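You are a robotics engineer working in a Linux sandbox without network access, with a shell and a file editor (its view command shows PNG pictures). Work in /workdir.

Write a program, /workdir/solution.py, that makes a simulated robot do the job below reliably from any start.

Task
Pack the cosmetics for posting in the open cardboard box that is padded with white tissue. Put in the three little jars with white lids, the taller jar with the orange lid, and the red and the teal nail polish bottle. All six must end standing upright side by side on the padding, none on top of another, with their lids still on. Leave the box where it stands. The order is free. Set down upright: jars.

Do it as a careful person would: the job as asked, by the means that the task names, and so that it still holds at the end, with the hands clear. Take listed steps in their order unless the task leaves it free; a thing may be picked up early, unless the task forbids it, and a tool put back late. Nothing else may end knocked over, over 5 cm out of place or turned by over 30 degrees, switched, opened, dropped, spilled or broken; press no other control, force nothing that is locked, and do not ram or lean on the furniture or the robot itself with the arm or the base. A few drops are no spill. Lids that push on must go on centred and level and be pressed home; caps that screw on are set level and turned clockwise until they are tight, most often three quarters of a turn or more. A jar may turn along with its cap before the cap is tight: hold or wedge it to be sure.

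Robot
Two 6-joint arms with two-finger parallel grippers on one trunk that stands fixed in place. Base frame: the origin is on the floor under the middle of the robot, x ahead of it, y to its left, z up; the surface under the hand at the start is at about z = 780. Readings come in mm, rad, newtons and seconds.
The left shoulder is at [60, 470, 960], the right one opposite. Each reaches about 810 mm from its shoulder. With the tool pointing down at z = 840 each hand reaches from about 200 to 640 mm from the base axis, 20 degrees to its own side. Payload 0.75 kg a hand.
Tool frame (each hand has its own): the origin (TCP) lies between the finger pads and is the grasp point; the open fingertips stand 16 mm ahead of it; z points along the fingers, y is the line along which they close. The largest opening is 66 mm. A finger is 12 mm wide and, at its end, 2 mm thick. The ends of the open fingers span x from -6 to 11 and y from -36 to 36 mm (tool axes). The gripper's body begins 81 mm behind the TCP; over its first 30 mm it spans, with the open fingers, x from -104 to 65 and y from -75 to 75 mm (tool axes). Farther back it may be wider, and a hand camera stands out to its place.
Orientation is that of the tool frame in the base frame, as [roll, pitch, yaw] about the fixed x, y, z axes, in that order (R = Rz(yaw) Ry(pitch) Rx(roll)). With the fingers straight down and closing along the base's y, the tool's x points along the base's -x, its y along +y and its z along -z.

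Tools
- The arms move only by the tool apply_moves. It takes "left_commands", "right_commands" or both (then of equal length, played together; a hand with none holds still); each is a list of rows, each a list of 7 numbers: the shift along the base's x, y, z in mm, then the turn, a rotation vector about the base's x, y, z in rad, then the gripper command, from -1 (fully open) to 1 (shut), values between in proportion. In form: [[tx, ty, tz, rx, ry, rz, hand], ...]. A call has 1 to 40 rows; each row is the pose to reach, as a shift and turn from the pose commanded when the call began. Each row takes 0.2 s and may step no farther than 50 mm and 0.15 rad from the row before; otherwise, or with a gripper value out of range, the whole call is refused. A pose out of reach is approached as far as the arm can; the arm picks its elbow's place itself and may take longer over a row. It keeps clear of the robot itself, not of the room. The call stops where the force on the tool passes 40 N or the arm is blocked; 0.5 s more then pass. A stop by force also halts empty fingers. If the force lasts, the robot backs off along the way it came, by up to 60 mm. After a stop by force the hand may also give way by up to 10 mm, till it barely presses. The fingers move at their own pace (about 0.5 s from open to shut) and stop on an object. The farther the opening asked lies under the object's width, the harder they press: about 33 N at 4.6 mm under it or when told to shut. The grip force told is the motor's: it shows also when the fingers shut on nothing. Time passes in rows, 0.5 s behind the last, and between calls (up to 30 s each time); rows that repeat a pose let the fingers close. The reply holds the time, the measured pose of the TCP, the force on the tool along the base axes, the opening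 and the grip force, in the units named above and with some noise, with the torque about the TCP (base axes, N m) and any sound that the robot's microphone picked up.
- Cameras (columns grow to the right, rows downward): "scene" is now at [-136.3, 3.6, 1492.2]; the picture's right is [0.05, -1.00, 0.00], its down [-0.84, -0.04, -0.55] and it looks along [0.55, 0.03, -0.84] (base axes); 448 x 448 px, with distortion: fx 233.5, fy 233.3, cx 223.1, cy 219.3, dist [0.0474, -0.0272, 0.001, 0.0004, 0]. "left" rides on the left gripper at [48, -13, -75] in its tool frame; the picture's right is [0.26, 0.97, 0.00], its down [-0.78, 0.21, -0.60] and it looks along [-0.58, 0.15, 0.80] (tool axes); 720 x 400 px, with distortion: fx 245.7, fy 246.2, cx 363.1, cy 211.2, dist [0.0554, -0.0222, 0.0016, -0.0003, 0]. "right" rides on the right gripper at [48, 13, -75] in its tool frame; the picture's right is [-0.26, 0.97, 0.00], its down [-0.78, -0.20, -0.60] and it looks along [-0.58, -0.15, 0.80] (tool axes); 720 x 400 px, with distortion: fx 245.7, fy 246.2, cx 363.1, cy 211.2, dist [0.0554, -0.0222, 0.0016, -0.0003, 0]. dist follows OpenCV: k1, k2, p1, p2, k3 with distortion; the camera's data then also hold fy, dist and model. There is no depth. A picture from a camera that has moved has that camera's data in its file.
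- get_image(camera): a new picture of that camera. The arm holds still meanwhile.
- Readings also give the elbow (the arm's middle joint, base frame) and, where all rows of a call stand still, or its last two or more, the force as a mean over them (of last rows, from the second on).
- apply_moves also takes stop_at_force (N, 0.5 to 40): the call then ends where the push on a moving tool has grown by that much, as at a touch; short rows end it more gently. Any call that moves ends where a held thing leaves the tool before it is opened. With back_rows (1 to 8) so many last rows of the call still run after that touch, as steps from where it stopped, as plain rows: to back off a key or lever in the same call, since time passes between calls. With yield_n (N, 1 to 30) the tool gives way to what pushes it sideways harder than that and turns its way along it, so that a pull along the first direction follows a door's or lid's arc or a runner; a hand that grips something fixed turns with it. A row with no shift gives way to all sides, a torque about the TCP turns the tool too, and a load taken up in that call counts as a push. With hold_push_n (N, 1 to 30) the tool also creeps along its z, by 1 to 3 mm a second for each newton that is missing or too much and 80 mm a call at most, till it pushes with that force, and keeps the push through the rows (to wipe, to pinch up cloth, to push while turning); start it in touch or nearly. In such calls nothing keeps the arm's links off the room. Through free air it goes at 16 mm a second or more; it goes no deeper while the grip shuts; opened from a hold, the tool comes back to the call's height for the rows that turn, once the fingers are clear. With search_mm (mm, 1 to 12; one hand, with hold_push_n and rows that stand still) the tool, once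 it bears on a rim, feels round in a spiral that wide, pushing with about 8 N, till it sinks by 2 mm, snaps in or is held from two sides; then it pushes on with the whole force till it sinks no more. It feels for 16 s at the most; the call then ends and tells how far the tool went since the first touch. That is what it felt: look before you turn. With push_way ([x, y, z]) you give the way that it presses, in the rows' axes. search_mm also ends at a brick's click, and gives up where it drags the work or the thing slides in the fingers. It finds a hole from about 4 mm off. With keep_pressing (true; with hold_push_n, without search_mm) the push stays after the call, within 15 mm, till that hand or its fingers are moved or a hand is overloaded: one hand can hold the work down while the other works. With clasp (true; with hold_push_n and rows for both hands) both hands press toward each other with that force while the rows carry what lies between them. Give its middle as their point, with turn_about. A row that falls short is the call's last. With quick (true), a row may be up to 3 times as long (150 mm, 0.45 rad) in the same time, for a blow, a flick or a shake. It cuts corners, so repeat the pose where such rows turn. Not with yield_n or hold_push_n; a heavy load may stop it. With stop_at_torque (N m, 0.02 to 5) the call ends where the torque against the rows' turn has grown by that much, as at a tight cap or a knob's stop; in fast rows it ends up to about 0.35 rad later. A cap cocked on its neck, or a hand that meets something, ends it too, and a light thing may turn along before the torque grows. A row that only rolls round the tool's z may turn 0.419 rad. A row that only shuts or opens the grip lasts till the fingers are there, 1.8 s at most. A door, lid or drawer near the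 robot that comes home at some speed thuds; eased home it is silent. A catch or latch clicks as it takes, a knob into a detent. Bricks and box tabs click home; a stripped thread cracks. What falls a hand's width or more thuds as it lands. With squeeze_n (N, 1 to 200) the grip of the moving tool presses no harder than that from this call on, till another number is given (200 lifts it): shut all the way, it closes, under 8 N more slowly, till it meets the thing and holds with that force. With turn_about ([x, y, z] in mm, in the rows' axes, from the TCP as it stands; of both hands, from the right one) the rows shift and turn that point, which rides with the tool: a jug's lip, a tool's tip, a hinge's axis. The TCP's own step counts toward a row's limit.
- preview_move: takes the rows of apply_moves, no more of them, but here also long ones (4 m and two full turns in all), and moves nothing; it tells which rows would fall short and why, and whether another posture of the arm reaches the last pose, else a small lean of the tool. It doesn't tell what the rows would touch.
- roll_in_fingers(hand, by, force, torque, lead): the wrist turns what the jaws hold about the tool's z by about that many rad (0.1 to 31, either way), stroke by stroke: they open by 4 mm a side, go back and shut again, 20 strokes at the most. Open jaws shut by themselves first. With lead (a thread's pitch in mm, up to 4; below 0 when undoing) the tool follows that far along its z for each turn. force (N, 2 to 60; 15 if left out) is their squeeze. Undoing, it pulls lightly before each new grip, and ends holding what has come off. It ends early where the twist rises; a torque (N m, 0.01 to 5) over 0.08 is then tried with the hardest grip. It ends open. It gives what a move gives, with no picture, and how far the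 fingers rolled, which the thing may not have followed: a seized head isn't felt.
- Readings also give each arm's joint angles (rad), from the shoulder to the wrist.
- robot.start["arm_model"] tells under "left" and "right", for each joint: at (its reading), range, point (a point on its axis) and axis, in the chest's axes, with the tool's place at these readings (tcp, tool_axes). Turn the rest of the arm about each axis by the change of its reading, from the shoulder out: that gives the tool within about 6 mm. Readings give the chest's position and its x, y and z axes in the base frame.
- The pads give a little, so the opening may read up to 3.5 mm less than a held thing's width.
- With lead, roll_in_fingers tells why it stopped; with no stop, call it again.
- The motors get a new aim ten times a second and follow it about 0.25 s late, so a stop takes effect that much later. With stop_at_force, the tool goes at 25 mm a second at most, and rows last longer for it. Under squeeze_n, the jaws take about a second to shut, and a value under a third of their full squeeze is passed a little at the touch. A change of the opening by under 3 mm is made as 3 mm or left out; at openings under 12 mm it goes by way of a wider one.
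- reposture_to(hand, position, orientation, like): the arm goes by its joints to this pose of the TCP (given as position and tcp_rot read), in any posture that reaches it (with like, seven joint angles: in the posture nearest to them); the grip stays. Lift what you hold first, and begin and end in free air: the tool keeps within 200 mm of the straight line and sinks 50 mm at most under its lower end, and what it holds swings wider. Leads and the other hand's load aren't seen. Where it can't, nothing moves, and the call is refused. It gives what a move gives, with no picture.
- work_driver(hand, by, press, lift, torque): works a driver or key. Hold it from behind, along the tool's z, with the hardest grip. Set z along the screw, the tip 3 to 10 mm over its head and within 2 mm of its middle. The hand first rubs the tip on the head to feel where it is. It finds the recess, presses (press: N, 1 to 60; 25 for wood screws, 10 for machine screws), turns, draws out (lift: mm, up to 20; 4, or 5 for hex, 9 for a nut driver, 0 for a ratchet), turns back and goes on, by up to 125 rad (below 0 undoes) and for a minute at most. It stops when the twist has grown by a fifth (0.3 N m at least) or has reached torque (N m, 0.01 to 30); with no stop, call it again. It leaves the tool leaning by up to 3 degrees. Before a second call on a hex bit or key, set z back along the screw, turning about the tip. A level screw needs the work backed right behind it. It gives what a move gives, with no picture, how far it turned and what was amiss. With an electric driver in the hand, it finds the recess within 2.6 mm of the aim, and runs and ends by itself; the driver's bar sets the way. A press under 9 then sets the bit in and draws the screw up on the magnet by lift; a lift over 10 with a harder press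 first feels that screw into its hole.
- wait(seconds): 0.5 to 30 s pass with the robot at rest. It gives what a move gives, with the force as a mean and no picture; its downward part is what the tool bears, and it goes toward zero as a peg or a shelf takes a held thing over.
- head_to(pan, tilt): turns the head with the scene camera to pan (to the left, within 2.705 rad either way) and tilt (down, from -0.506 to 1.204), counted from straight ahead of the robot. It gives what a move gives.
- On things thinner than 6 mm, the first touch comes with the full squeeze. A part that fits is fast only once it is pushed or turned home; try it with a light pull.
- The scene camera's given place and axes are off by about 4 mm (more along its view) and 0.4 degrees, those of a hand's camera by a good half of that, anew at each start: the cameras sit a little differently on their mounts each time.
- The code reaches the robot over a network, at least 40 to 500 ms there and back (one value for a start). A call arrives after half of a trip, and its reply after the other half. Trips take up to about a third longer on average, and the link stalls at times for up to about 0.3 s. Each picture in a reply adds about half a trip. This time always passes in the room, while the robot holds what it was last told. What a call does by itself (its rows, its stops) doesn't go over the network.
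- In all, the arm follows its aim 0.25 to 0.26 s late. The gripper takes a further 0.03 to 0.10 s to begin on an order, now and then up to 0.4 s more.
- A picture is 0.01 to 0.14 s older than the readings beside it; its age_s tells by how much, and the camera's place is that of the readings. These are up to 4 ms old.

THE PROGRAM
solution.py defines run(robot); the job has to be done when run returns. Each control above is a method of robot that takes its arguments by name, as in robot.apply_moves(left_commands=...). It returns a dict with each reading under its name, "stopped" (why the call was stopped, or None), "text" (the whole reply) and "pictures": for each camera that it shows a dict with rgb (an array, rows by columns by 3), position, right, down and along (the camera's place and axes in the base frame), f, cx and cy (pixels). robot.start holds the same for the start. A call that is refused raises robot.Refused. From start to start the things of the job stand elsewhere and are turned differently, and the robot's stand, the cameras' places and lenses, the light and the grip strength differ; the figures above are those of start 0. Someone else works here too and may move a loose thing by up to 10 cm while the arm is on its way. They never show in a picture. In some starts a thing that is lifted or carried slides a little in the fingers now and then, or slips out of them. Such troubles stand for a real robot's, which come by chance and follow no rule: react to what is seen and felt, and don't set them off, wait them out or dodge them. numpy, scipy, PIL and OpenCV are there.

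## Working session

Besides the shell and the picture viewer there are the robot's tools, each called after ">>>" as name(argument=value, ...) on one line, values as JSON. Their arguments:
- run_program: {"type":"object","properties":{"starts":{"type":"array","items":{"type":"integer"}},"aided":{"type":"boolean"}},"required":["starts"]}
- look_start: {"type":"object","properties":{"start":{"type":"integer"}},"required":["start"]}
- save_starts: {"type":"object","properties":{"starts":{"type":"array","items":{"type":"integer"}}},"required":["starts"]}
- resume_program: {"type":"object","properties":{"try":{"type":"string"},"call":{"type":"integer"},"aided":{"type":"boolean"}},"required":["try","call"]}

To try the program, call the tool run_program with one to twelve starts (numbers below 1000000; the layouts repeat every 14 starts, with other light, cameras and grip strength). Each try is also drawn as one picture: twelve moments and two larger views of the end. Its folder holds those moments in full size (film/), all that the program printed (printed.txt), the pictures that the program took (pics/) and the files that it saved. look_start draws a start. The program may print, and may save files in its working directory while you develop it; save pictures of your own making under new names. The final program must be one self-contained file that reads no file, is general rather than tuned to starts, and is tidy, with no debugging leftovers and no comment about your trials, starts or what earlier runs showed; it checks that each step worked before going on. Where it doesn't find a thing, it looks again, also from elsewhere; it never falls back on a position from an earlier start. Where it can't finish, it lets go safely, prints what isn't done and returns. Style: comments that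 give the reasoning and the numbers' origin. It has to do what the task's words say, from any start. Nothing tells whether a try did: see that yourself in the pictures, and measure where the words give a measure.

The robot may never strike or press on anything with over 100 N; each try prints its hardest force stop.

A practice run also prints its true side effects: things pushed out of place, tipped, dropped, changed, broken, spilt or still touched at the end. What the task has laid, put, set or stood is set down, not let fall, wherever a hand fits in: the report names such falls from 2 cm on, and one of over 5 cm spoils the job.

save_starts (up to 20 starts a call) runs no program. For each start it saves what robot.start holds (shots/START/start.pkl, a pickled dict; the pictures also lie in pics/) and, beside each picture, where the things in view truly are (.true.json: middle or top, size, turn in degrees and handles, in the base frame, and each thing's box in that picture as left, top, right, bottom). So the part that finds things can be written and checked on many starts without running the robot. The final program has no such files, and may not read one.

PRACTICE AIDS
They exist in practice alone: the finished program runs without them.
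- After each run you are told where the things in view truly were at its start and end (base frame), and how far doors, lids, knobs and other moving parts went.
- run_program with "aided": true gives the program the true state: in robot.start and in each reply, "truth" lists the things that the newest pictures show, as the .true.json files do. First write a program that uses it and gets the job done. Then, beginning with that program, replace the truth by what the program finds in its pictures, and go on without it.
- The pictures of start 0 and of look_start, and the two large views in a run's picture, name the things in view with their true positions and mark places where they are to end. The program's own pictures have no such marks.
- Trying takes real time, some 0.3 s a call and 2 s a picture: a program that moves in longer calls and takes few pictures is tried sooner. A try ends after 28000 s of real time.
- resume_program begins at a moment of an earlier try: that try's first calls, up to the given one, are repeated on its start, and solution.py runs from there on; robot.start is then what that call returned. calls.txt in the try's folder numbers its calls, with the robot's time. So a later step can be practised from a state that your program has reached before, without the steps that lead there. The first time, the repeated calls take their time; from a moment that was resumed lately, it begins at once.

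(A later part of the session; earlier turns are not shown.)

```bash
cd /workdir && ls && cat build.sh && cat src/a_head.py && cat src/b_see.py
```

```text
__pycache__
acc.py
an.py
an2.py
build.sh
bv.py
col.py
exp
fing.py
fr.py
fr2.py
fr3.py
fr4.py
fr5.py
held.py
lay.py
lib.py
main.py
mont.py
moved.py
pics
plan0.py
replay.py
runs
shots
showlog.py
solution.py
sp.py
sp2.py
src
st.py
start0
t1.py
t10.py
t11.py
t2.py
t3.py
t4.py
t5.py
t6.py
t7.py
t8.py
t9.py
v1.py
cat src/*.py > solution.py && python -m py_compile solution.py && wc -l solution.py
"""Pack six cosmetics upright, side by side, into the padded cardboard box.

The head camera finds the box and the items to about a centimetre. The arms'
readings are off by some millimetres and degrees, so each grasp and each descent
into the box is aimed with the camera of the hand that makes it. The hand is
almost as wide as the box, so spots and hand poses are planned for all items
together. An item that slips out or has been moved is looked for again, and stood
up if it lies. Units: mm, rad, N; base frame unless said otherwise.
"""
import cv2
import numpy as np
from scipy.optimize import least_squares, linear_sum_assignment
from scipy.spatial.transform import Rotation

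TABLE = 780.0                               # height of the table top, as given
BOX_HALF = np.array([116.0, 59.0])          # half length and width of the box, outside
BOX_INNER = np.array([111.0, 54.0])         # the same inside: the walls are 5 mm thick
RIM, FLOOR = TABLE + 72, TABLE + 3          # of the box; the tissue gives way fully
TISSUE = TABLE + 36                         # the tissue closes over what is lower than this
# The strip of table that the arms work on, as centre and half size.
WORK_AREA = np.array([345.0, 0.0]), np.array([165.0, 430.0])
UP = np.array([0.0, 0.0, 1.0])
RNG = np.random.default_rng(0)


class Item:
    """One thing to pack: its measures, and what is known of it at present."""

    def __init__(self, name, colour, body, cap, neck, height, grip):
        self.name, self.colour = name, colour
        self.body, self.cap = body, cap      # half widths of the body and of the lid or cap
        self.neck, self.height = neck, height        # where the lid begins and ends
        self.grip = grip                     # height of the TCP above its foot when it is held
        self.bottle = cap < body
        self.radius = 1.16 * body if self.bottle else cap        # a bottle is a rounded square
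        self.foot, self.axis = None, UP      # middle of its bottom, and the way to its top
        self.last = None                     # where it was when it was last known
        self.spot = None                     # where it is packed, in the box's axes
        self.setbacks = 0

    @property
    def lying(self):
        return self.foot is not None and self.axis[2] < 0.5

    def prisms(self, foot, axis=UP):
        """Upright cylinders (x, y, radius, top) that cover it; feet may come as columns."""
        if axis[2] < 0.5:
            return [(*(foot + axis * along)[:2], self.radius, foot[2] + self.radius)
                    for along in np.linspace(10, self.height - 10, 3)]
        cap = [(foot[0], foot[1], self.cap, foot[2] + self.height)]
        return cap + [(foot[0], foot[1], self.radius, foot[2] + self.neck)] * self.bottle


def cosmetics():
    """The items with their measured sizes, in packing order.

    Low ones go first, as the hand has to go deepest for them. The fingertips reach
    to 7 mm above a little jar's foot, to 4 mm above a bottle's shoulder, and past the tall jar's lid.
    """
    return [Item('lip balm', 'white', 18.5, 19, 12, 26, 23),
            Item('brow wax', 'white', 19.5, 20, 16, 30, 24),
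            Item('eye cream', 'white', 21, 22, 26, 40, 30),
            Item('red nail polish', 'red', 15.5, 9, 40, 72, 60),
            Item('teal nail polish', 'teal', 15.5, 9, 40, 72, 60),
            Item('night cream', 'orange', 22.5, 24.5, 67, 97, 72)]


def turn(vector):
    """Rotation matrix of a rotation vector, or matrices of many."""
    return Rotation.from_rotvec(vector).as_matrix()


def turn_vector(matrix):
    return Rotation.from_matrix(matrix).as_rotvec()


def wrap(angle, period=2 * np.pi):
    return (angle + period / 2) % period - period / 2


def bearing(vector):
    return np.arctan2(vector[..., 1], vector[..., 0])


def box_to_base(box, spot):
    """Base x, y of points given in the axes of the box (x, y, yaw)."""
    return box[:2] + spot @ turn(UP * box[2])[:2, :2].T


def base_to_box(box, point):
    return (point[..., :2] - box[:2]) @ turn(UP * box[2])[:2, :2]


def in_box(box, point):
    return (abs(base_to_box(box, point)) < BOX_HALF).all(-1)


# ------------------------------------------------------------------- seeing

def step_up(value, at, width):
    """Soft threshold: 0 well under `at`, 1 well over it."""
    return 0.5 + 0.5 * np.tanh((value - at) / width)


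class View:
    """One picture, freed of distortion, with its camera's pose and colour maps."""

    def __init__(self, picture, eye=None, axes=None):
        self.eye = np.array(picture['position'], float) if eye is None else eye
        self.axes = np.array([picture['right'], picture['down'], picture['along']], float).T if axes is None else axes
        self.focal = np.array([picture['f'], picture['fy']])
        self.middle = np.array([picture['cx'], picture['cy']])
        lens = np.array([[picture['f'], 0, picture['cx']], [0, picture['fy'], picture['cy']], [0, 0, 1]])
        dist = np.array(picture['dist'], float)
        rgb = np.asarray(picture['rgb'], np.float32)
        self.rgb = cv2.GaussianBlur(cv2.undistort(rgb, lens, dist), (0, 0), 0.6)
        # 1 where the picture shows the room, 0 on its border and on the robot's own hand.
        self.free = (cv2.undistort(np.ones(rgb.shape[:2], np.float32), lens, dist) > 0.99).astype(np.float32)

    def read_colours(self):
        """Rate colours as log ratios to the wooden top, which cancels light and colour cast."""
        log = np.log(self.rgb + 8)
        grid = self.grid(*WORK_AREA, 6, TABLE)
        seen = self.sample(log, grid)[self.sample(self.free, grid) > 0.99]
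        # Wood is neither dark nor neutral; the box, the floor and the robot are one or both.
        wood = seen[(seen.mean(1) > np.log(70)) & (seen[:, 0] - seen[:, 2] > 0.08)]
        wood = np.median(wood if len(wood) > 20 else log.reshape(-1, 3), axis=0)
        red, green, blue = (log - wood).transpose(2, 0, 1)
        bright, warm, tint = (red + green + blue) / 3, red - blue, green - (red + blue) / 2
        # Thresholds lie half way between the wood (0) and each colour's own value.
        neutral = step_up(-warm, 0.1, 0.06) * step_up(warm, -0.5, 0.1)
        self.colour = {
            'pale': neutral * step_up(bright, -0.55, 0.15),
            'white': step_up(bright - warm, 0.3, 0.2) * step_up(-warm, 0.05, 0.06),
            'black': step_up(-np.maximum(red, green), 0.6, 0.25),
            'orange': step_up(warm, 0.6, 0.2) * step_up(tint + 0.25 * warm, 0.0, 0.1),
            'red': step_up(red - green, 0.5, 0.2) * step_up(-tint - 0.25 * warm, 0.0, 0.1),
            'teal': step_up(green - red, 0.4, 0.2),
            'other': step_up(np.hypot(warm, 2 * tint), 0.15, 0.06)}
        # For edges plain values are used, as logs would shift a blurred edge to its dark side.
        red, green, blue = (self.rgb / np.exp(wood)).transpose(2, 0, 1)
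        self.grey = (red + green + blue) / 3
        black = -np.maximum(np.maximum(red, green), blue)
        self.cap_image = {'white': blue, 'orange': red - blue, 'red': black, 'teal': black}

    def pixels(self, points):
        local = (points - self.eye) @ self.axes
        return self.middle + self.focal * local[..., :2] / np.maximum(local[..., 2:], 1.0)

    def sample(self, image, points):
        """Values of an image at a two-dimensional array of points in the room."""
        return cv2.remap(image, self.pixels(points).astype(np.float32), None, cv2.INTER_LINEAR)

    def hide(self, points, margin):
        """Mark what the convex body round these points covers, and `margin` px more."""
        hull = cv2.convexHull(self.pixels(points).clip(-5000, 5000).astype(np.int32))
        cv2.fillConvexPoly(self.free, hull, 0)
        cv2.polylines(self.free, [hull], True, 0, 2 * margin + 1)

    @staticmethod
    def grid(centre, half, pitch, z):
        steps = [np.arange(-n, n + 1) * pitch for n in np.ceil(np.broadcast_to(half, 2) / pitch)]
        x, y = np.meshgrid(centre[0] + steps[0], centre[1] + steps[1], indexing='ij')
        return np.dstack([x, y, np.full_like(x, z)])

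    def match(self, colour, grid, inside, around):
        """For each grid point: the colour's share inside a shape less its share round it."""
        seen = self.sample(self.colour[colour] * self.free, grid)
        kernel = inside / inside.sum() - around / around.sum()
        return cv2.filter2D(seen, -1, kernel.astype(np.float32), borderType=cv2.BORDER_REPLICATE)


def fit_outline(view, image, outline, guess, sigma, slack):
    """Fit a known outline to the edges of an image.

    A pose is (x, y, z, yaw, relative change of size), `sigma` how far each may be
    off the guess, `slack` how far (mm) the real edges may stray from the model.
    outline(pose) gives points, their tangents (anticlockwise from above) and
    whether the image falls outward (1), rises (-1) or may do either (0).
    Returns the pose and the share of the visible outline that lies on edges.
    """
    guess = np.array(guess, float)
    sigma = np.maximum(sigma, 1e-6)
    pose, share = guess.copy(), 0.0
    for spread in (1.0, 0.3, 0.1, 0.0):
        points, tangents, sign = outline(pose)
        at = view.pixels(points)
        along = view.pixels(points + 0.1 * tangents) - at
        normal = along[:, ::-1] * [-1, 1] / (np.linalg.norm(along, axis=1)[:, None] + 1e-9)
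        # How many pixels each point moves outward for one sigma of each parameter.
        arm = (points - pose[:3]) * [1, 1, 0]
        motions = [*np.eye(3), np.cross(UP, arm), arm]
        gain = np.array([((view.pixels(points + 0.01 * s * m) - at) * normal).sum(1) * 100
                         for m, s in zip(motions, sigma)]).T
        band = 1.0 + slack * view.focal[0] / np.linalg.norm(points - view.eye, axis=1)
        span = min(np.median(2.5 * spread * np.linalg.norm(gain, axis=1) + 2 * band) + 2, 80)
        offsets = np.arange(-span, span, 0.5)
        lines = (at[:, None] + offsets[:, None] * normal[:, None]).astype(np.float32)
        free = cv2.remap(view.free, lines, None, cv2.INTER_LINEAR) > 0.99
        visible = free[:, len(offsets) // 2]
        if visible.sum() < 10:
            return guess, 0.0
        # The four strongest edges across each point, to a fraction of a pixel.
        slope = -np.gradient(cv2.GaussianBlur(cv2.remap(image, lines, None, cv2.INTER_CUBIC), (7, 1), 1.2), 0.5, axis=1)
        slope = np.where(sign[:, None] == 0, abs(slope), sign[:, None] * slope)
        before, here, after = slope[:, :-2], slope[:, 1:-1], slope[:, 2:]
        peak = np.where((here > before) & (here >= after) & free[:, 1:-1], here, 0).clip(0)
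        where = offsets[1:-1] + 0.25 * (after - before) / np.maximum(2 * here - before - after, 1e-9)
        best = np.argsort(-peak, axis=1)[:, :4]
        peak, where = np.take_along_axis(peak, best, 1), np.take_along_axis(where, best, 1)
        # Wood grain and noise slope by under 0.02 of the wood's brightness a pixel.
        weight = step_up(peak, 0.03, 0.015) * np.sqrt(peak / (peak[:, :1] + 1e-9))

        def support(shifts, width):
            miss = ((shifts @ gain.T)[..., None] - where) / width[:, None]
            return weight * (1 - miss ** 2).clip(0)

        # A random search finds the right edges; least squares then settles on them.
        start = (pose - guess) / sigma
        tries = np.vstack([np.zeros(5), RNG.normal(size=(1500 if spread else 0, 5)) * spread])
        width = band + 0.3 * spread * np.linalg.norm(gain, axis=1)
        shift = tries[np.argmax(support(tries, width).max(2).sum(1) - ((start + tries) ** 2).sum(1))]
        for _ in range(4):
            near = support(shift, width)
            trust = near.max(1) * 4 / band ** 2
            target = where[np.arange(len(where)), near.argmax(1)]
            shift = np.linalg.solve(gain.T * trust @ gain + np.eye(5), gain.T @ (trust * target) - start)
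        pose = pose + shift * sigma
        share = float(np.mean(support(shift, band).max(1)[visible] > 0.3))
    return pose, share


def fit_cap(view, item, top, sigma):
    """Fit an upright item's cap; the pose is that of the middle of its top."""
    angles = np.linspace(0, 2 * np.pi, 48, endpoint=False)
    outward = np.c_[np.cos(angles), np.sin(angles), 0 * angles]

    def outline(pose):
        points = pose[:3] + outward * item.cap * (1 + pose[4])
        facing = ((view.eye - points) * outward).sum(1) > 0
        if item.colour != 'white':           # the shaded side of a white lid is as dark as the wood
            points[facing, 2] -= item.height - item.neck
        return points, np.cross(UP, outward), np.ones(len(points))

    return fit_outline(view, view.cap_image[item.colour], outline, [*top, 0, 0], sigma, 0.2)


def peaks(grid, score, centre, half):
    """The places within `half` of `centre` where a score peaks, with the scores, best first."""
    found = (score == cv2.dilate(score, np.ones((15, 15)))) & (score > 0.2)
    found &= (abs(grid[..., :2] - centre) <= half).all(2)
    order = np.argsort(-score[found])
    return list(zip(grid[found][order, :2], score[found][order]))


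def patches(view, colour, radius, centre, half, z):
    """A 2 mm grid at this height, and how well a round patch of the colour suits each point."""
    grid = view.grid(centre, half + 34, 2.0, z)
    distance = np.linalg.norm(view.grid((0, 0), 34, 2.0, 0), axis=2)
    return grid, view.match(colour, grid, distance < radius, abs(distance - radius - 6) < 4).clip(0)


def search_standing(view, item, centre, half, floor):
    """Places where the colours suit the item standing on `floor`."""
    if item.bottle:                          # a coloured body under a black cap
        grid, body = patches(view, item.colour, item.body, centre, half, floor + item.neck / 2)
        _, cap = patches(view, 'black', item.cap, centre, half, floor + (item.neck + item.height) / 2)
        return peaks(grid, np.sqrt(body * (cap + 0.2)), centre, half)
    height = item.height if item.colour == 'white' else (item.neck + item.height) / 2
    return peaks(*patches(view, item.colour, item.cap, centre, half, floor + height), centre, half)


def search_colour(view, item, centre, half):
    """Places where the item's own colour shows, whichever way up it is."""
    radius = item.body if item.bottle else 0.8 * item.cap
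    return peaks(*patches(view, item.colour, radius, centre, half, TABLE + item.body), centre, half)


def cylinder_depth(eyes, rays, axes, low, high, radius):
    """How far each ray goes to each cylinder, or infinity; `eyes` is the eye from each one's foot."""
    along, start = axes @ rays.T + 1e-6, (eyes * axes).sum(1, keepdims=True)
    a, b = 1 - along ** 2, eyes @ rays.T - start * along
    root = np.sqrt((b ** 2 - a * ((eyes ** 2).sum(1, keepdims=True) - start ** 2 - radius ** 2)).clip(0))
    ends = (low - start) / along, (high - start) / along
    near, far = np.maximum((-b - root) / a, np.minimum(*ends)), np.minimum((root - b) / a, np.maximum(*ends))
    return np.where(near < far, near, np.inf)


def fit_lying(view, item, xy, floor):
    """Fit the item, on its side with its coloured part near `xy`, by comparing colours.

    Returns its foot, its axis and how like it the picture is there: 1 if body and cap
    both show their colours all over and nowhere round about, 0 or less if they don't.
    """
    grid = view.grid(xy, item.height, 2.0, floor + item.body)
    free = view.sample(view.free, grid) > 0.99
    rays = grid[free] - view.eye
    rays = (rays / np.linalg.norm(rays, axis=1)[:, None]).astype(np.float32)
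    names = (item.colour, 'black') if item.bottle else ('other', item.colour)
    body, cap = (view.sample(view.colour[name], grid)[free] for name in names)
    # A jar's body is only known not to be wood, which much else isn't either.
    votes = (2 * body - 1, 2 * cap - 1) if item.bottle else (0.25 * (2 * body * (1 - cap) - 1), 2 * cap - 1)
    middle = item.neck / 2 if item.bottle else (item.neck + item.height) / 2

    def render(poses, more=0):
        axes = np.c_[np.cos(poses[:, 2]), np.sin(poses[:, 2]), 0 * poses[:, 2]]
        feet = np.c_[poses[:, :2], np.full(len(poses), floor + item.body)] - middle * axes
        depths = [cylinder_depth(np.float32(view.eye - feet), rays, np.float32(axes), low - more, high + more, r + more)
                  for low, high, r in ((0, item.neck, item.body), (item.neck, item.height, item.cap))]
        return feet, axes, depths[0] < depths[1], depths[1] < depths[0]

    poses = np.c_[np.tile(xy, (72, 1)), np.radians(np.arange(0, 360, 5))]
    for spread in (1.0, 0.6, 0.3, 0.15, 0.08):
        _, _, on_body, on_cap = render(poses)
        best = poses[np.argsort(-(on_body @ votes[0] + on_cap @ votes[1]))[:6]]
        poses = np.vstack([best, np.repeat(best, 11, 0) + RNG.normal(size=(66, 3)) * [7, 7, 0.3] * spread])
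    feet, axes, on_body, on_cap = render(best[:1])
    around = np.logical_or(*render(best[:1], 7)[2:]) & ~np.logical_or(*render(best[:1], 2)[2:])
    if min(on_body.sum(), on_cap.sum(), around.sum()) < 30:
        return feet[0], axes[0], 0.0
    stray = (np.maximum(body, cap) if item.bottle else cap)[around[0]].mean()
    return feet[0], axes[0], float(min(body[on_body[0]].mean(), cap[on_cap[0]].mean()) - stray)


def fit_box(view, box, sigma):
    """Fit the box's rim; returns (x, y, yaw), the rim's height as seen, and the share."""
    corners = np.array([[1, -1], [1, 1], [-1, 1], [-1, -1], [1, -1]]) * (BOX_INNER + 0.3)
    spots, tangents = [], []
    for a, b in zip(corners, corners[1:]):
        length = np.linalg.norm(b - a)
        for s in np.arange(8, length - 7, 5):
            spots.append([*(a + (b - a) * s / length), 0])
            tangents.append([*((b - a) / length), 0])

    def outline(pose):
        axes = turn(UP * pose[3])
        points, along = pose[:3] + spots @ axes.T, tangents @ axes.T
        # Where the dark inner face of a wall shows, the picture brightens at the rim.
        inner_face = ((view.eye - points) * np.cross(UP, along)).sum(1) > 10
        return points, along, np.where(inner_face, -1, 0)

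    pose, share = fit_outline(view, view.grey, outline, [*box[:2], RIM, box[2], 0], sigma, 1.2)
    return pose[[0, 1, 3]], pose[2], share


def refit_box(view, box, within):
    """Fit the rim from many guesses, since the print on the walls has rim-like edges too."""
    guesses = view.grid(box, within, 9.0, box[2]).reshape(-1, 3)
    fits = [fit_box(view, guess, [3.5, 3.5, 3, 0.025, 0]) for guess in guesses]
    # Where the picture leaves a choice, the nearer place wins.
    return max(fits, key=lambda fit: fit[2] - 0.11 * np.linalg.norm(fit[0][:2] - box[:2]) / within)


def search_box(view):
    """Find the box as a pale rectangle of its size, then fit its rim; None if it isn't seen."""
    pitch, best = 4.0, (0.0, None)
    # Padding and outer walls make one pale patch, which lies a little under half the box's height.
    grid = view.grid(WORK_AREA[0], WORK_AREA[1] + 60, pitch, TABLE + 8)
    offsets = view.grid((0, 0), 160, pitch, 0)[..., :2]
    allowed = (abs(grid[..., :2] - WORK_AREA[0]) <= WORK_AREA[1]).all(2)
    for yaw in np.radians(np.arange(0, 180, 5)):
        outside = (abs(base_to_box(np.array([0, 0, yaw]), offsets)) - BOX_HALF).max(2)
        score = view.match('pale', grid, outside < 0, abs(outside - 20) < 10) * allowed
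        if score.max() > best[0]:
            best = score.max(), np.r_[grid.reshape(-1, 3)[score.argmax(), :2], yaw]
    if best[0] < 0.3:
        return None
    box, _, share = fit_box(view, best[1], [8, 8, 0, 0.06, 0])
    return box if share > 0.5 else None
```

```bash
cd /workdir && cat src/c_hand.py && cat src/d_plan.py
```

```text
# ----------------------------------------------------------------- the hand

OPEN = 66.0                                  # largest opening
TIPS = 16.0                                  # the fingertips stand this far ahead of the TCP
PAD = 2.0                                    # the middle of the pads lies this far along the tool's x
CAMERA = np.array([48.0, 0.0, -75.0])        # about where either hand's camera sits
# Points on the fingers' rail, on the camera and on the bracket opposite it.
BODY = np.array([(x, y, -81) for x in (-32, 30) for y in (-75, -40, 40, 75)]
                + [(x, y, z) for x, z in ((65, -70), (45, -70), (-104, -81), (-70, -81)) for y in (-22, 22)])
SHOULDER = {'left': np.array([60.0, 470.0, 960.0]), 'right': np.array([60.0, -470.0, 960.0])}
WRIST = 200.0                                # from the wrist's centre to the TCP (arm model)
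ARM_WEIGHTS = np.array([1, 1, 1, WRIST, WRIST, WRIST])   # makes turns count like shifts
LINKS = 606.0                                # upper arm and forearm together (arm model)


def tool_axes(yaw, lean):
    """Fingers down, leaning by `lean` toward the heading `yaw`, closing across that heading."""
    cos, sin, down, ahead = np.broadcast_arrays(np.cos(yaw), np.sin(yaw), np.cos(lean), np.sin(lean))
    rows = [-down * cos, -sin, ahead * cos, -down * sin, cos, ahead * sin, -ahead, 0 * cos, -down]
    return np.stack(rows, -1).reshape(*cos.shape, 3, 3)


def heading(axes):
    return wrap(bearing(axes[..., 1]) - np.pi / 2)


def finger_points(width, side):
    """Points on a finger's back in tool axes, from its taper in the hand's pictures."""
    back = np.arange(0.0, 71, 10)
    y = side * (width / 2 + np.minimum(2 + 0.42 * back, 27))
    return np.vstack([np.c_[x, y, TIPS - back] for x in (-3 - 0.42 * back, 3 - 0.1 * back, 9 + 0.25 * back)])


def hand_points(width):
    return np.vstack([BODY, finger_points(width, 1), finger_points(width, -1)])


def finger_outline(pose):
    """The edges of the open fingers that stand against the table in the hand's picture."""
    points, tangents = [], []
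    for side in (1, -1):
        corners = np.array([[18, 51.7, -29], [8.3, 33.3, TIPS], [-1.2, 33, TIPS], [-18.8, 38.7, -29]]) * [1, side, 1]
        for a, b, count in zip(corners, corners[1:], (14, 8, 14)):
            points += [a + (b - a) * s for s in np.linspace(0.15, 0.85, count)]
            tangents += [side * (b - a) / np.linalg.norm(b - a)] * count
    return np.array(points) + pose[:3], np.array(tangents), -np.ones(len(points))


class Arm:
    """One arm, moved and read in true coordinates as far as its calibration goes."""

    # Friction holds each joint until its aim is this far off, shoulder to wrist: half of
    # what the joint readings lose at each reversal. At the shoulder that is a centimetre.
    PLAY = np.array([0.002, 0.019, 0.006, 0.0005, 0.003, 0.0005])
    JOINTS = [0, 1, 3, 4, 5, 6]              # the third of the seven readings is a dummy

    def __init__(self, robot, side):
        self.robot, self.side = robot, side
        self.model = robot.start['arm_model'][side]
        self.zero_errors = np.zeros(6)       # true angle less reading, for each joint
        self.offset = np.zeros(3)            # shift into the frame of the head camera
        self.camera_shift = np.zeros(3)      # true place of the camera less the given one
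        self.camera_shifts, self.sightings = [], []
        self.box = None                      # the box as this arm's camera places it
        self.slack = np.zeros(6)             # each joint's aim less its angle
        self.opening = OPEN
        self.read(robot.start)

    @property
    def shoulder(self):
        return SHOULDER[self.side] + self.offset

    def chain(self, angles):
        """Place and axes of the tool at these joint angles, and the Jacobian."""
        rotation, shift, points, axes = np.eye(3), np.zeros(3), [], []
        for joint, angle in zip(self.JOINTS, angles):
            point, axis = np.array(self.model['point'][joint]), np.array(self.model['axis'][joint])
            points.append(rotation @ point + shift)
            axes.append(rotation @ axis)
            rotation = rotation @ turn(axis * (angle - self.model['at'][joint]))
            shift = points[-1] - rotation @ point
        tcp = rotation @ self.model['tcp'] + shift
        return tcp, rotation, np.vstack([np.cross(axes, tcp - np.array(points)).T, np.array(axes).T])

    def true_pose(self, reading, zero_errors, offset):
        position, axes, angles, told = reading
        true = self.chain(angles + zero_errors)
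        return position + true[0] - told[0] + offset, true[1] @ told[1].T @ axes

    def read(self, reply):
        self.angles = np.array(reply[self.side + '_joint angles'])[self.JOINTS]
        self.reading = (np.array(reply[self.side + '_position'], float),
                        Rotation.from_euler('xyz', reply[self.side + '_tcp_rot']).as_matrix(),
                        self.angles, self.chain(self.angles))
        self.position, self.axes = self.true_pose(self.reading, self.zero_errors, self.offset)
        self.width = reply[self.side + '_gripper_width']

    def play(self, path):
        """Send a list of (angles, slack) as rows, with the present opening; False if stopped."""
        before = self.angles
        poses = [self.chain(angles + slack)[:2] for angles, slack in [(before, self.slack), *path]]
        grip = 1 - 2 * self.opening / OPEN
        for first in range(0, len(path), 40):
            (origin, axes), *rest = poses[first:first + 41]
            rows = [np.r_[position - origin, turn_vector(turned @ axes.T), grip].tolist() for position, turned in rest]
            reply = self.robot.apply_moves(**{self.side + '_commands': rows})
            self.read(reply)
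            if reply['stopped']:
                self.slack = np.zeros(6)
                return False
        # A joint that moved is at the end of its play; one that stuck has built up a push.
        angles, slack = path[-1]
        self.slack = np.where(abs(self.angles - before) > 0.003, slack.clip(-self.PLAY, self.PLAY),
                              (slack + angles - self.angles).clip(-self.PLAY - 0.04, self.PLAY + 0.04))
        return True

    def reach_for(self, angles, position, axes):
        """Joint angles near the given ones that bring the chain to this pose."""
        for _ in range(2):
            tcp, turned, jacobian = self.chain(angles + self.zero_errors)
            lack = np.r_[position - tcp, turn_vector(axes @ turned.T)] * ARM_WEIGHTS
            jacobian = jacobian * ARM_WEIGHTS[:, None]
            # The slight damping only tells where the arm is stretched or the wrist straight.
            angles = angles + np.linalg.solve(jacobian.T @ jacobian + 30 * np.eye(6), jacobian.T @ lack)
            angles[2] = max(angles[2], 0.5)          # the elbow is straight at 0.2
        return angles

    def move(self, position, axes):
        """Go straight to a pose; False if the arm was stopped.

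        The rows ask for what the readings still lack, and each joint that reverses is
        sent through its play at once. Without that the tool strays by up to 20 mm.
        """
        shift, rotation = position - self.position, turn_vector(axes @ self.axes.T)
        # Under half of what a row may do, which leaves room for the play and carries gently.
        count = int(max(np.linalg.norm(shift) / 20, np.linalg.norm(rotation) / 0.07)) + 1
        origin, turned, _ = self.chain(self.angles + self.zero_errors)
        angles, slack, path = self.angles, self.slack, []
        for part in np.arange(1, count + 1) / count:
            after = self.reach_for(angles, origin + part * shift, turn(part * rotation) @ turned)
            way = np.sign(after - angles) * (abs(after - angles) > 0.0007)
            wanted = np.where(way * slack < self.PLAY * abs(way), way * self.PLAY, slack)
            if not path and abs(wanted - slack).max() > 0.02:
                path += [(angles, (slack + wanted) / 2), (angles, wanted)]
            angles, slack = after, wanted
            path.append((angles, slack))
        # After a longer way the soft joints need about half a second more to come to rest.
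        return self.play(path + path[-1:] * (3 if count > 2 else 0))

    def lower(self, xy, axes, z, fine_below):
        """Go straight down to `z` or to a touch; True at a touch.

        The force readings are blurred by friction, but a touch is plain in the height,
        which stops following. The soft joints press 0.5 to 1.4 N for each mm that it
        lacks. Where no touch is due, more must be lacking than the play can explain.
        """
        lack, straightening = 0.0, 3
        while self.position[2] > z + 1:
            height = self.position[2]
            step = min(np.clip(height - fine_below, 4, 4 if lack else 12), max(height - z, 2))
            if straightening and np.linalg.norm(xy - self.position[:2]) > 2.5 and height > fine_below:
                step, straightening = 4, straightening - 1
            if not self.move(np.r_[xy, height - step], axes):
                return True
            gone = height - self.position[2]
            lack = 0.0 if gone > 0.6 * step else lack + step - gone
            if lack > (7 if height < fine_below else 15):
                return True
        return False

    def grip(self, opening):
        """Take any push back, so that the hand won't drop, and set the fingers."""
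        slack = self.slack.clip(-self.PLAY / 2, self.PLAY / 2)
        if abs(slack - self.slack).max() > self.PLAY[1] / 2 + 0.002:
            self.play([(self.angles, (slack + self.slack) / 2), (self.angles, slack)])
        self.opening = min(opening, OPEN)
        self.play([(self.angles, self.slack)] * 3)           # the fingers take up to a second

    def picture(self):
        return self.robot.get_image(camera=self.side)['pictures'][self.side]

    def look(self):
        return self.view(self.picture())

    def mount(self, picture):
        """The camera's given place and axes in tool axes."""
        position, axes = self.reading[:2]
        return (axes.T @ (picture['position'] - position),
                axes.T @ np.array([picture['right'], picture['down'], picture['along']]).T)

    def view(self, picture):
        """The hand's picture from where the camera truly is, with the fingers masked."""
        eye, axes = self.mount(picture)
        view = View(picture, self.position + self.axes @ (eye + self.camera_shift), self.axes @ axes)
        for side in (1, -1):
            finger = np.vstack([finger_points(self.width, side), [-19, side * (self.width / 2 + 4), -29]])
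            view.hide(self.position + finger @ self.axes.T, 6)
        view.read_colours()
        return view

    def find_camera(self, picture):
        """Learn how far the camera is off its given place, by where it shows the open fingers."""
        view = self.view(picture)
        view.eye, view.axes = self.mount(picture)
        view.free[:] = 1
        pose, _ = fit_outline(view, view.grey, finger_outline, np.zeros(5), [1.5, 1.5, 2.5, 0, 0], 0.2)
        self.camera_shifts.append(-pose[:3])
        self.camera_shift = np.median(self.camera_shifts, axis=0)

    def learn(self, view, marks):
        """Refit the joints' zero errors to all marks seen so far and to these.

        A mark is (its place by the head camera, its place in this view, its half width).
        Constant errors in the joints explain the hand's true pose to a millimetre or two.
        """
        eye = self.axes.T @ (view.eye - self.position)
        self.sightings.append((self.reading, eye, [(tuple(place), radius, self.axes.T @ (seen - self.position))
                                                   for place, seen, radius in marks]))
        places = sorted({mark[:2] for sighting in self.sightings for mark in sighting[2]})
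        # What each unknown may come to: the joints' errors, the offset, and each place's
        # error. Among themselves the head camera has caps to 2 mm and the box to 5.
        spread = np.r_[np.radians([1.2, 1, 1.2, 2, 2.5, 3]), 10, 10, 1.5,
                       np.repeat([5 if radius > 30 else 2 for _, radius in places], 2)]

        def misses(x):
            values, out = x * spread, [x]
            for reading, eye, marks in self.sightings:
                position, axes = self.true_pose(reading, values[:6], values[6:9])
                for place, radius, seen in marks:
                    nudge = values[9:].reshape(-1, 2)[places.index((place, radius))]
                    miss = axes.T @ (np.r_[nudge, 0] + place - position) - seen
                    # The direction is good to a mm; the distance comes from the mark's
                    # half width, which is good to a quarter of a pixel.
                    distance = np.linalg.norm(seen - eye)
                    ray = (seen - eye) / distance
                    blur = 1 + distance ** 2 / (4 * view.focal[0] * min(radius, 25))
                    out += [miss - ray * (miss @ ray), [miss @ ray / blur]]
            return np.concatenate(out)

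        values = least_squares(misses, 0 * spread, loss='soft_l1', f_scale=2, max_nfev=15).x * spread
        self.zero_errors, self.offset = values[:6], values[6:9]
        self.position, self.axes = self.true_pose(self.reading, self.zero_errors, self.offset)


# ----------------------------------------------------------------- planning
# The hand comes straight down, and all it could hit are upright prisms. So only its
# lowest pose needs checking. Poses come in arrays, and so do the gaps that they leave.

CARRY = 20.0                                 # a carried thing clears what it passes by this much
# Farther back the hand hides the item from its camera, farther on the camera gets too low.
LEANS = np.linspace(-0.2, 0.55, 11)


def prism_gap(beside, above):
    """Least distance from a prism, given how far points are beside it and above its top."""
    return np.where((beside > 0) & (above > 0), np.sqrt(beside ** 2 + above ** 2), np.maximum(beside, above)).min(-1)


def posed(points, places, axes):
    """x, y and z of a body's points, with one row for each of its poses."""
    turned = (axes.reshape(-1, 3) @ points.T.astype(axes.dtype)).reshape(len(axes), 3, -1)
    return (turned + places[..., None]).transpose(1, 0, 2)


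def item_gaps(points, prisms):
    return [prism_gap(np.sqrt((points[0] - x) ** 2 + (points[1] - y) ** 2) - radius, points[2] - top)
            for x, y, radius, top in prisms]


def wall_gap(points, inside):
    """The distance from the walls of a body given in the box's axes, inside or outside it."""
    u, v = abs(points[0]), abs(points[1])
    if inside:
        return prism_gap(np.minimum(BOX_INNER[0] - u, BOX_INNER[1] - v), points[2] - RIM)
    return prism_gap(np.maximum(u - BOX_HALF[0], v - BOX_HALF[1]), points[2] - RIM)


def risk(gaps):
    """One number to minimise: each 3 mm less of a gap counts e times more."""
    return sum(np.exp(-np.clip(gap, -60, 60) / 3) for gap in gaps)


def posture_risk(shoulder, tcp, axes, rise):
    """How badly the arm suits a hand that has to get to `tcp` and to `rise` above it."""
    fingers = axes[..., 2]
    wrist = tcp - WRIST * fingers - shoulder
    out, low = np.hypot(wrist[:, 0], wrist[:, 1]), wrist[:, 2]
    outward = (fingers[:, :2] * wrist[:, :2]).sum(1) / out
    # Upper arm and forearm are alike, so the forearm dips by half the elbow's bend.
    slopes = [np.arctan2(z, out) - np.arccos(np.minimum(np.hypot(out, z) / LINKS, 1)) for z in (low, low + rise)]
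    # Near a straight wrist its two rolling joints swing wildly; it folds by 2.2 rad at most.
    bend = np.sin(slopes[0]) * outward - np.cos(slopes[0]) * fingers[:, 2]
    fold = np.cos(slopes[1]) * outward + np.sin(slopes[1]) * fingers[:, 2]
    # Upright hands are liked a little better, and the last joint stays within 2 rad of its 3.
    roll = abs(wrap(heading(axes) - bearing(wrist)))
    return (risk([LINKS - 12 - np.hypot(out, low + rise), 60 * (bend - 0.2), 100 * (fold + 0.55)])
            + 0.3 * np.minimum(1 - fingers[:, 2] ** 2, 0.3) + 0.003 * roll ** 2 + 10 * (roll - 2).clip(0))


def release_opening(item):
    return 2 * item.cap + 8                  # the pads come clear by 4 mm a side


def packing_risk(plans, todo, packed):
    """Risk of each plan: an array of (u, v, yaw, lean) for each item, in the box's axes."""
    total = 0
    standing = [(item, *item.spot) for item in packed]
    for (item, shoulder, grasp_risks), (u, v, yaw, lean) in zip(todo, plans.transpose(1, 2, 0)):
        axes = tool_axes(yaw, lean)
        tcp = np.c_[u, v, np.full_like(u, FLOOR + item.grip)] - PAD * axes[..., 0]
        hand = posed(hand_points(release_opening(item)), tcp, axes)
        gaps = [wall_gap(hand, True), np.minimum(BOX_INNER[0] - abs(u), BOX_INNER[1] - abs(v)) - item.radius - 1]
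        for other, x, y in standing:
            gaps += item_gaps(hand, other.prisms((*np.float32([x, y]).reshape(2, -1, 1), FLOOR)))
            gaps.append(np.hypot(u - x, v - y) - item.radius - other.radius - 1)
        # The item stays upright, so it has to be picked up with the same lean.
        total = (total + risk(gaps) + np.interp(lean, LEANS, grasp_risks)
                 + posture_risk(shoulder, tcp, axes, RIM + CARRY + 3 - FLOOR))
        standing.append((item, u, v))
    return total


def plan_packing(todo, packed, hint=None):
    """Choose spot, heading and lean for all items still to pack, by evolving many plans.

    `todo` holds each item, its arm's shoulder in the box's axes and the risk of
    picking it up at each of LEANS. `hint` is an earlier plan to go on from.
    """
    count, rounds = 96, 200 * len(todo) // (1 if hint is None else 4)
    each = np.arange(count)
    headings = [bearing(-shoulder) for _, shoulder, _ in todo]

    def fresh():
        plans = RNG.uniform(-1, 1, (count, len(todo), 4)) * [85, 30, 1.5, 0.4]
        plans[..., 2] += headings
        return plans

    def rate(plans):
        plans[..., 3] = plans[..., 3].clip(LEANS[0], LEANS[-1])
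        return packing_risk(plans.astype(np.float32), todo, packed)

    plans = fresh()
    if hint is not None:
        plans[:count // 4] = hint
    risks = rate(plans)
    for step in range(rounds):
        trial = plans.copy()
        one, other = RNG.integers(0, len(todo), (2, count))
        kind = RNG.random(count)
        nudges = RNG.normal(size=plans.shape) * [20, 12, 0.6, 0.15] * np.exp(RNG.uniform(-3, 0, (count, 1, 1)))
        nudges *= RNG.random(plans.shape) < 0.6
        # Mostly one item is nudged; else it is placed anew, two swap spots, or all are nudged.
        trial[each, one] += nudges[each, one]
        trial[kind > 0.8] += nudges[kind > 0.8] / 4
        anew, swap = kind < 0.1, (kind > 0.1) & (kind < 0.2)
        trial[anew, one[anew]] = fresh()[anew, one[anew]]
        trial[swap, one[swap], :2] = plans[swap, other[swap], :2]
        trial[swap, other[swap], :2] = plans[swap, one[swap], :2]
        trial_risks = rate(trial)
        better = trial_risks < risks
        plans[better], risks[better] = trial[better], trial_risks[better]
        if step > rounds / 3 and step % (rounds // 12) == 0:      # the better half multiplies
            keep = np.tile(np.argsort(risks)[:count // 2], 2)
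            plans, risks = plans[keep], risks[keep]
    log('   plan risk', risks.min())
    return plans[risks.argmin()]
```

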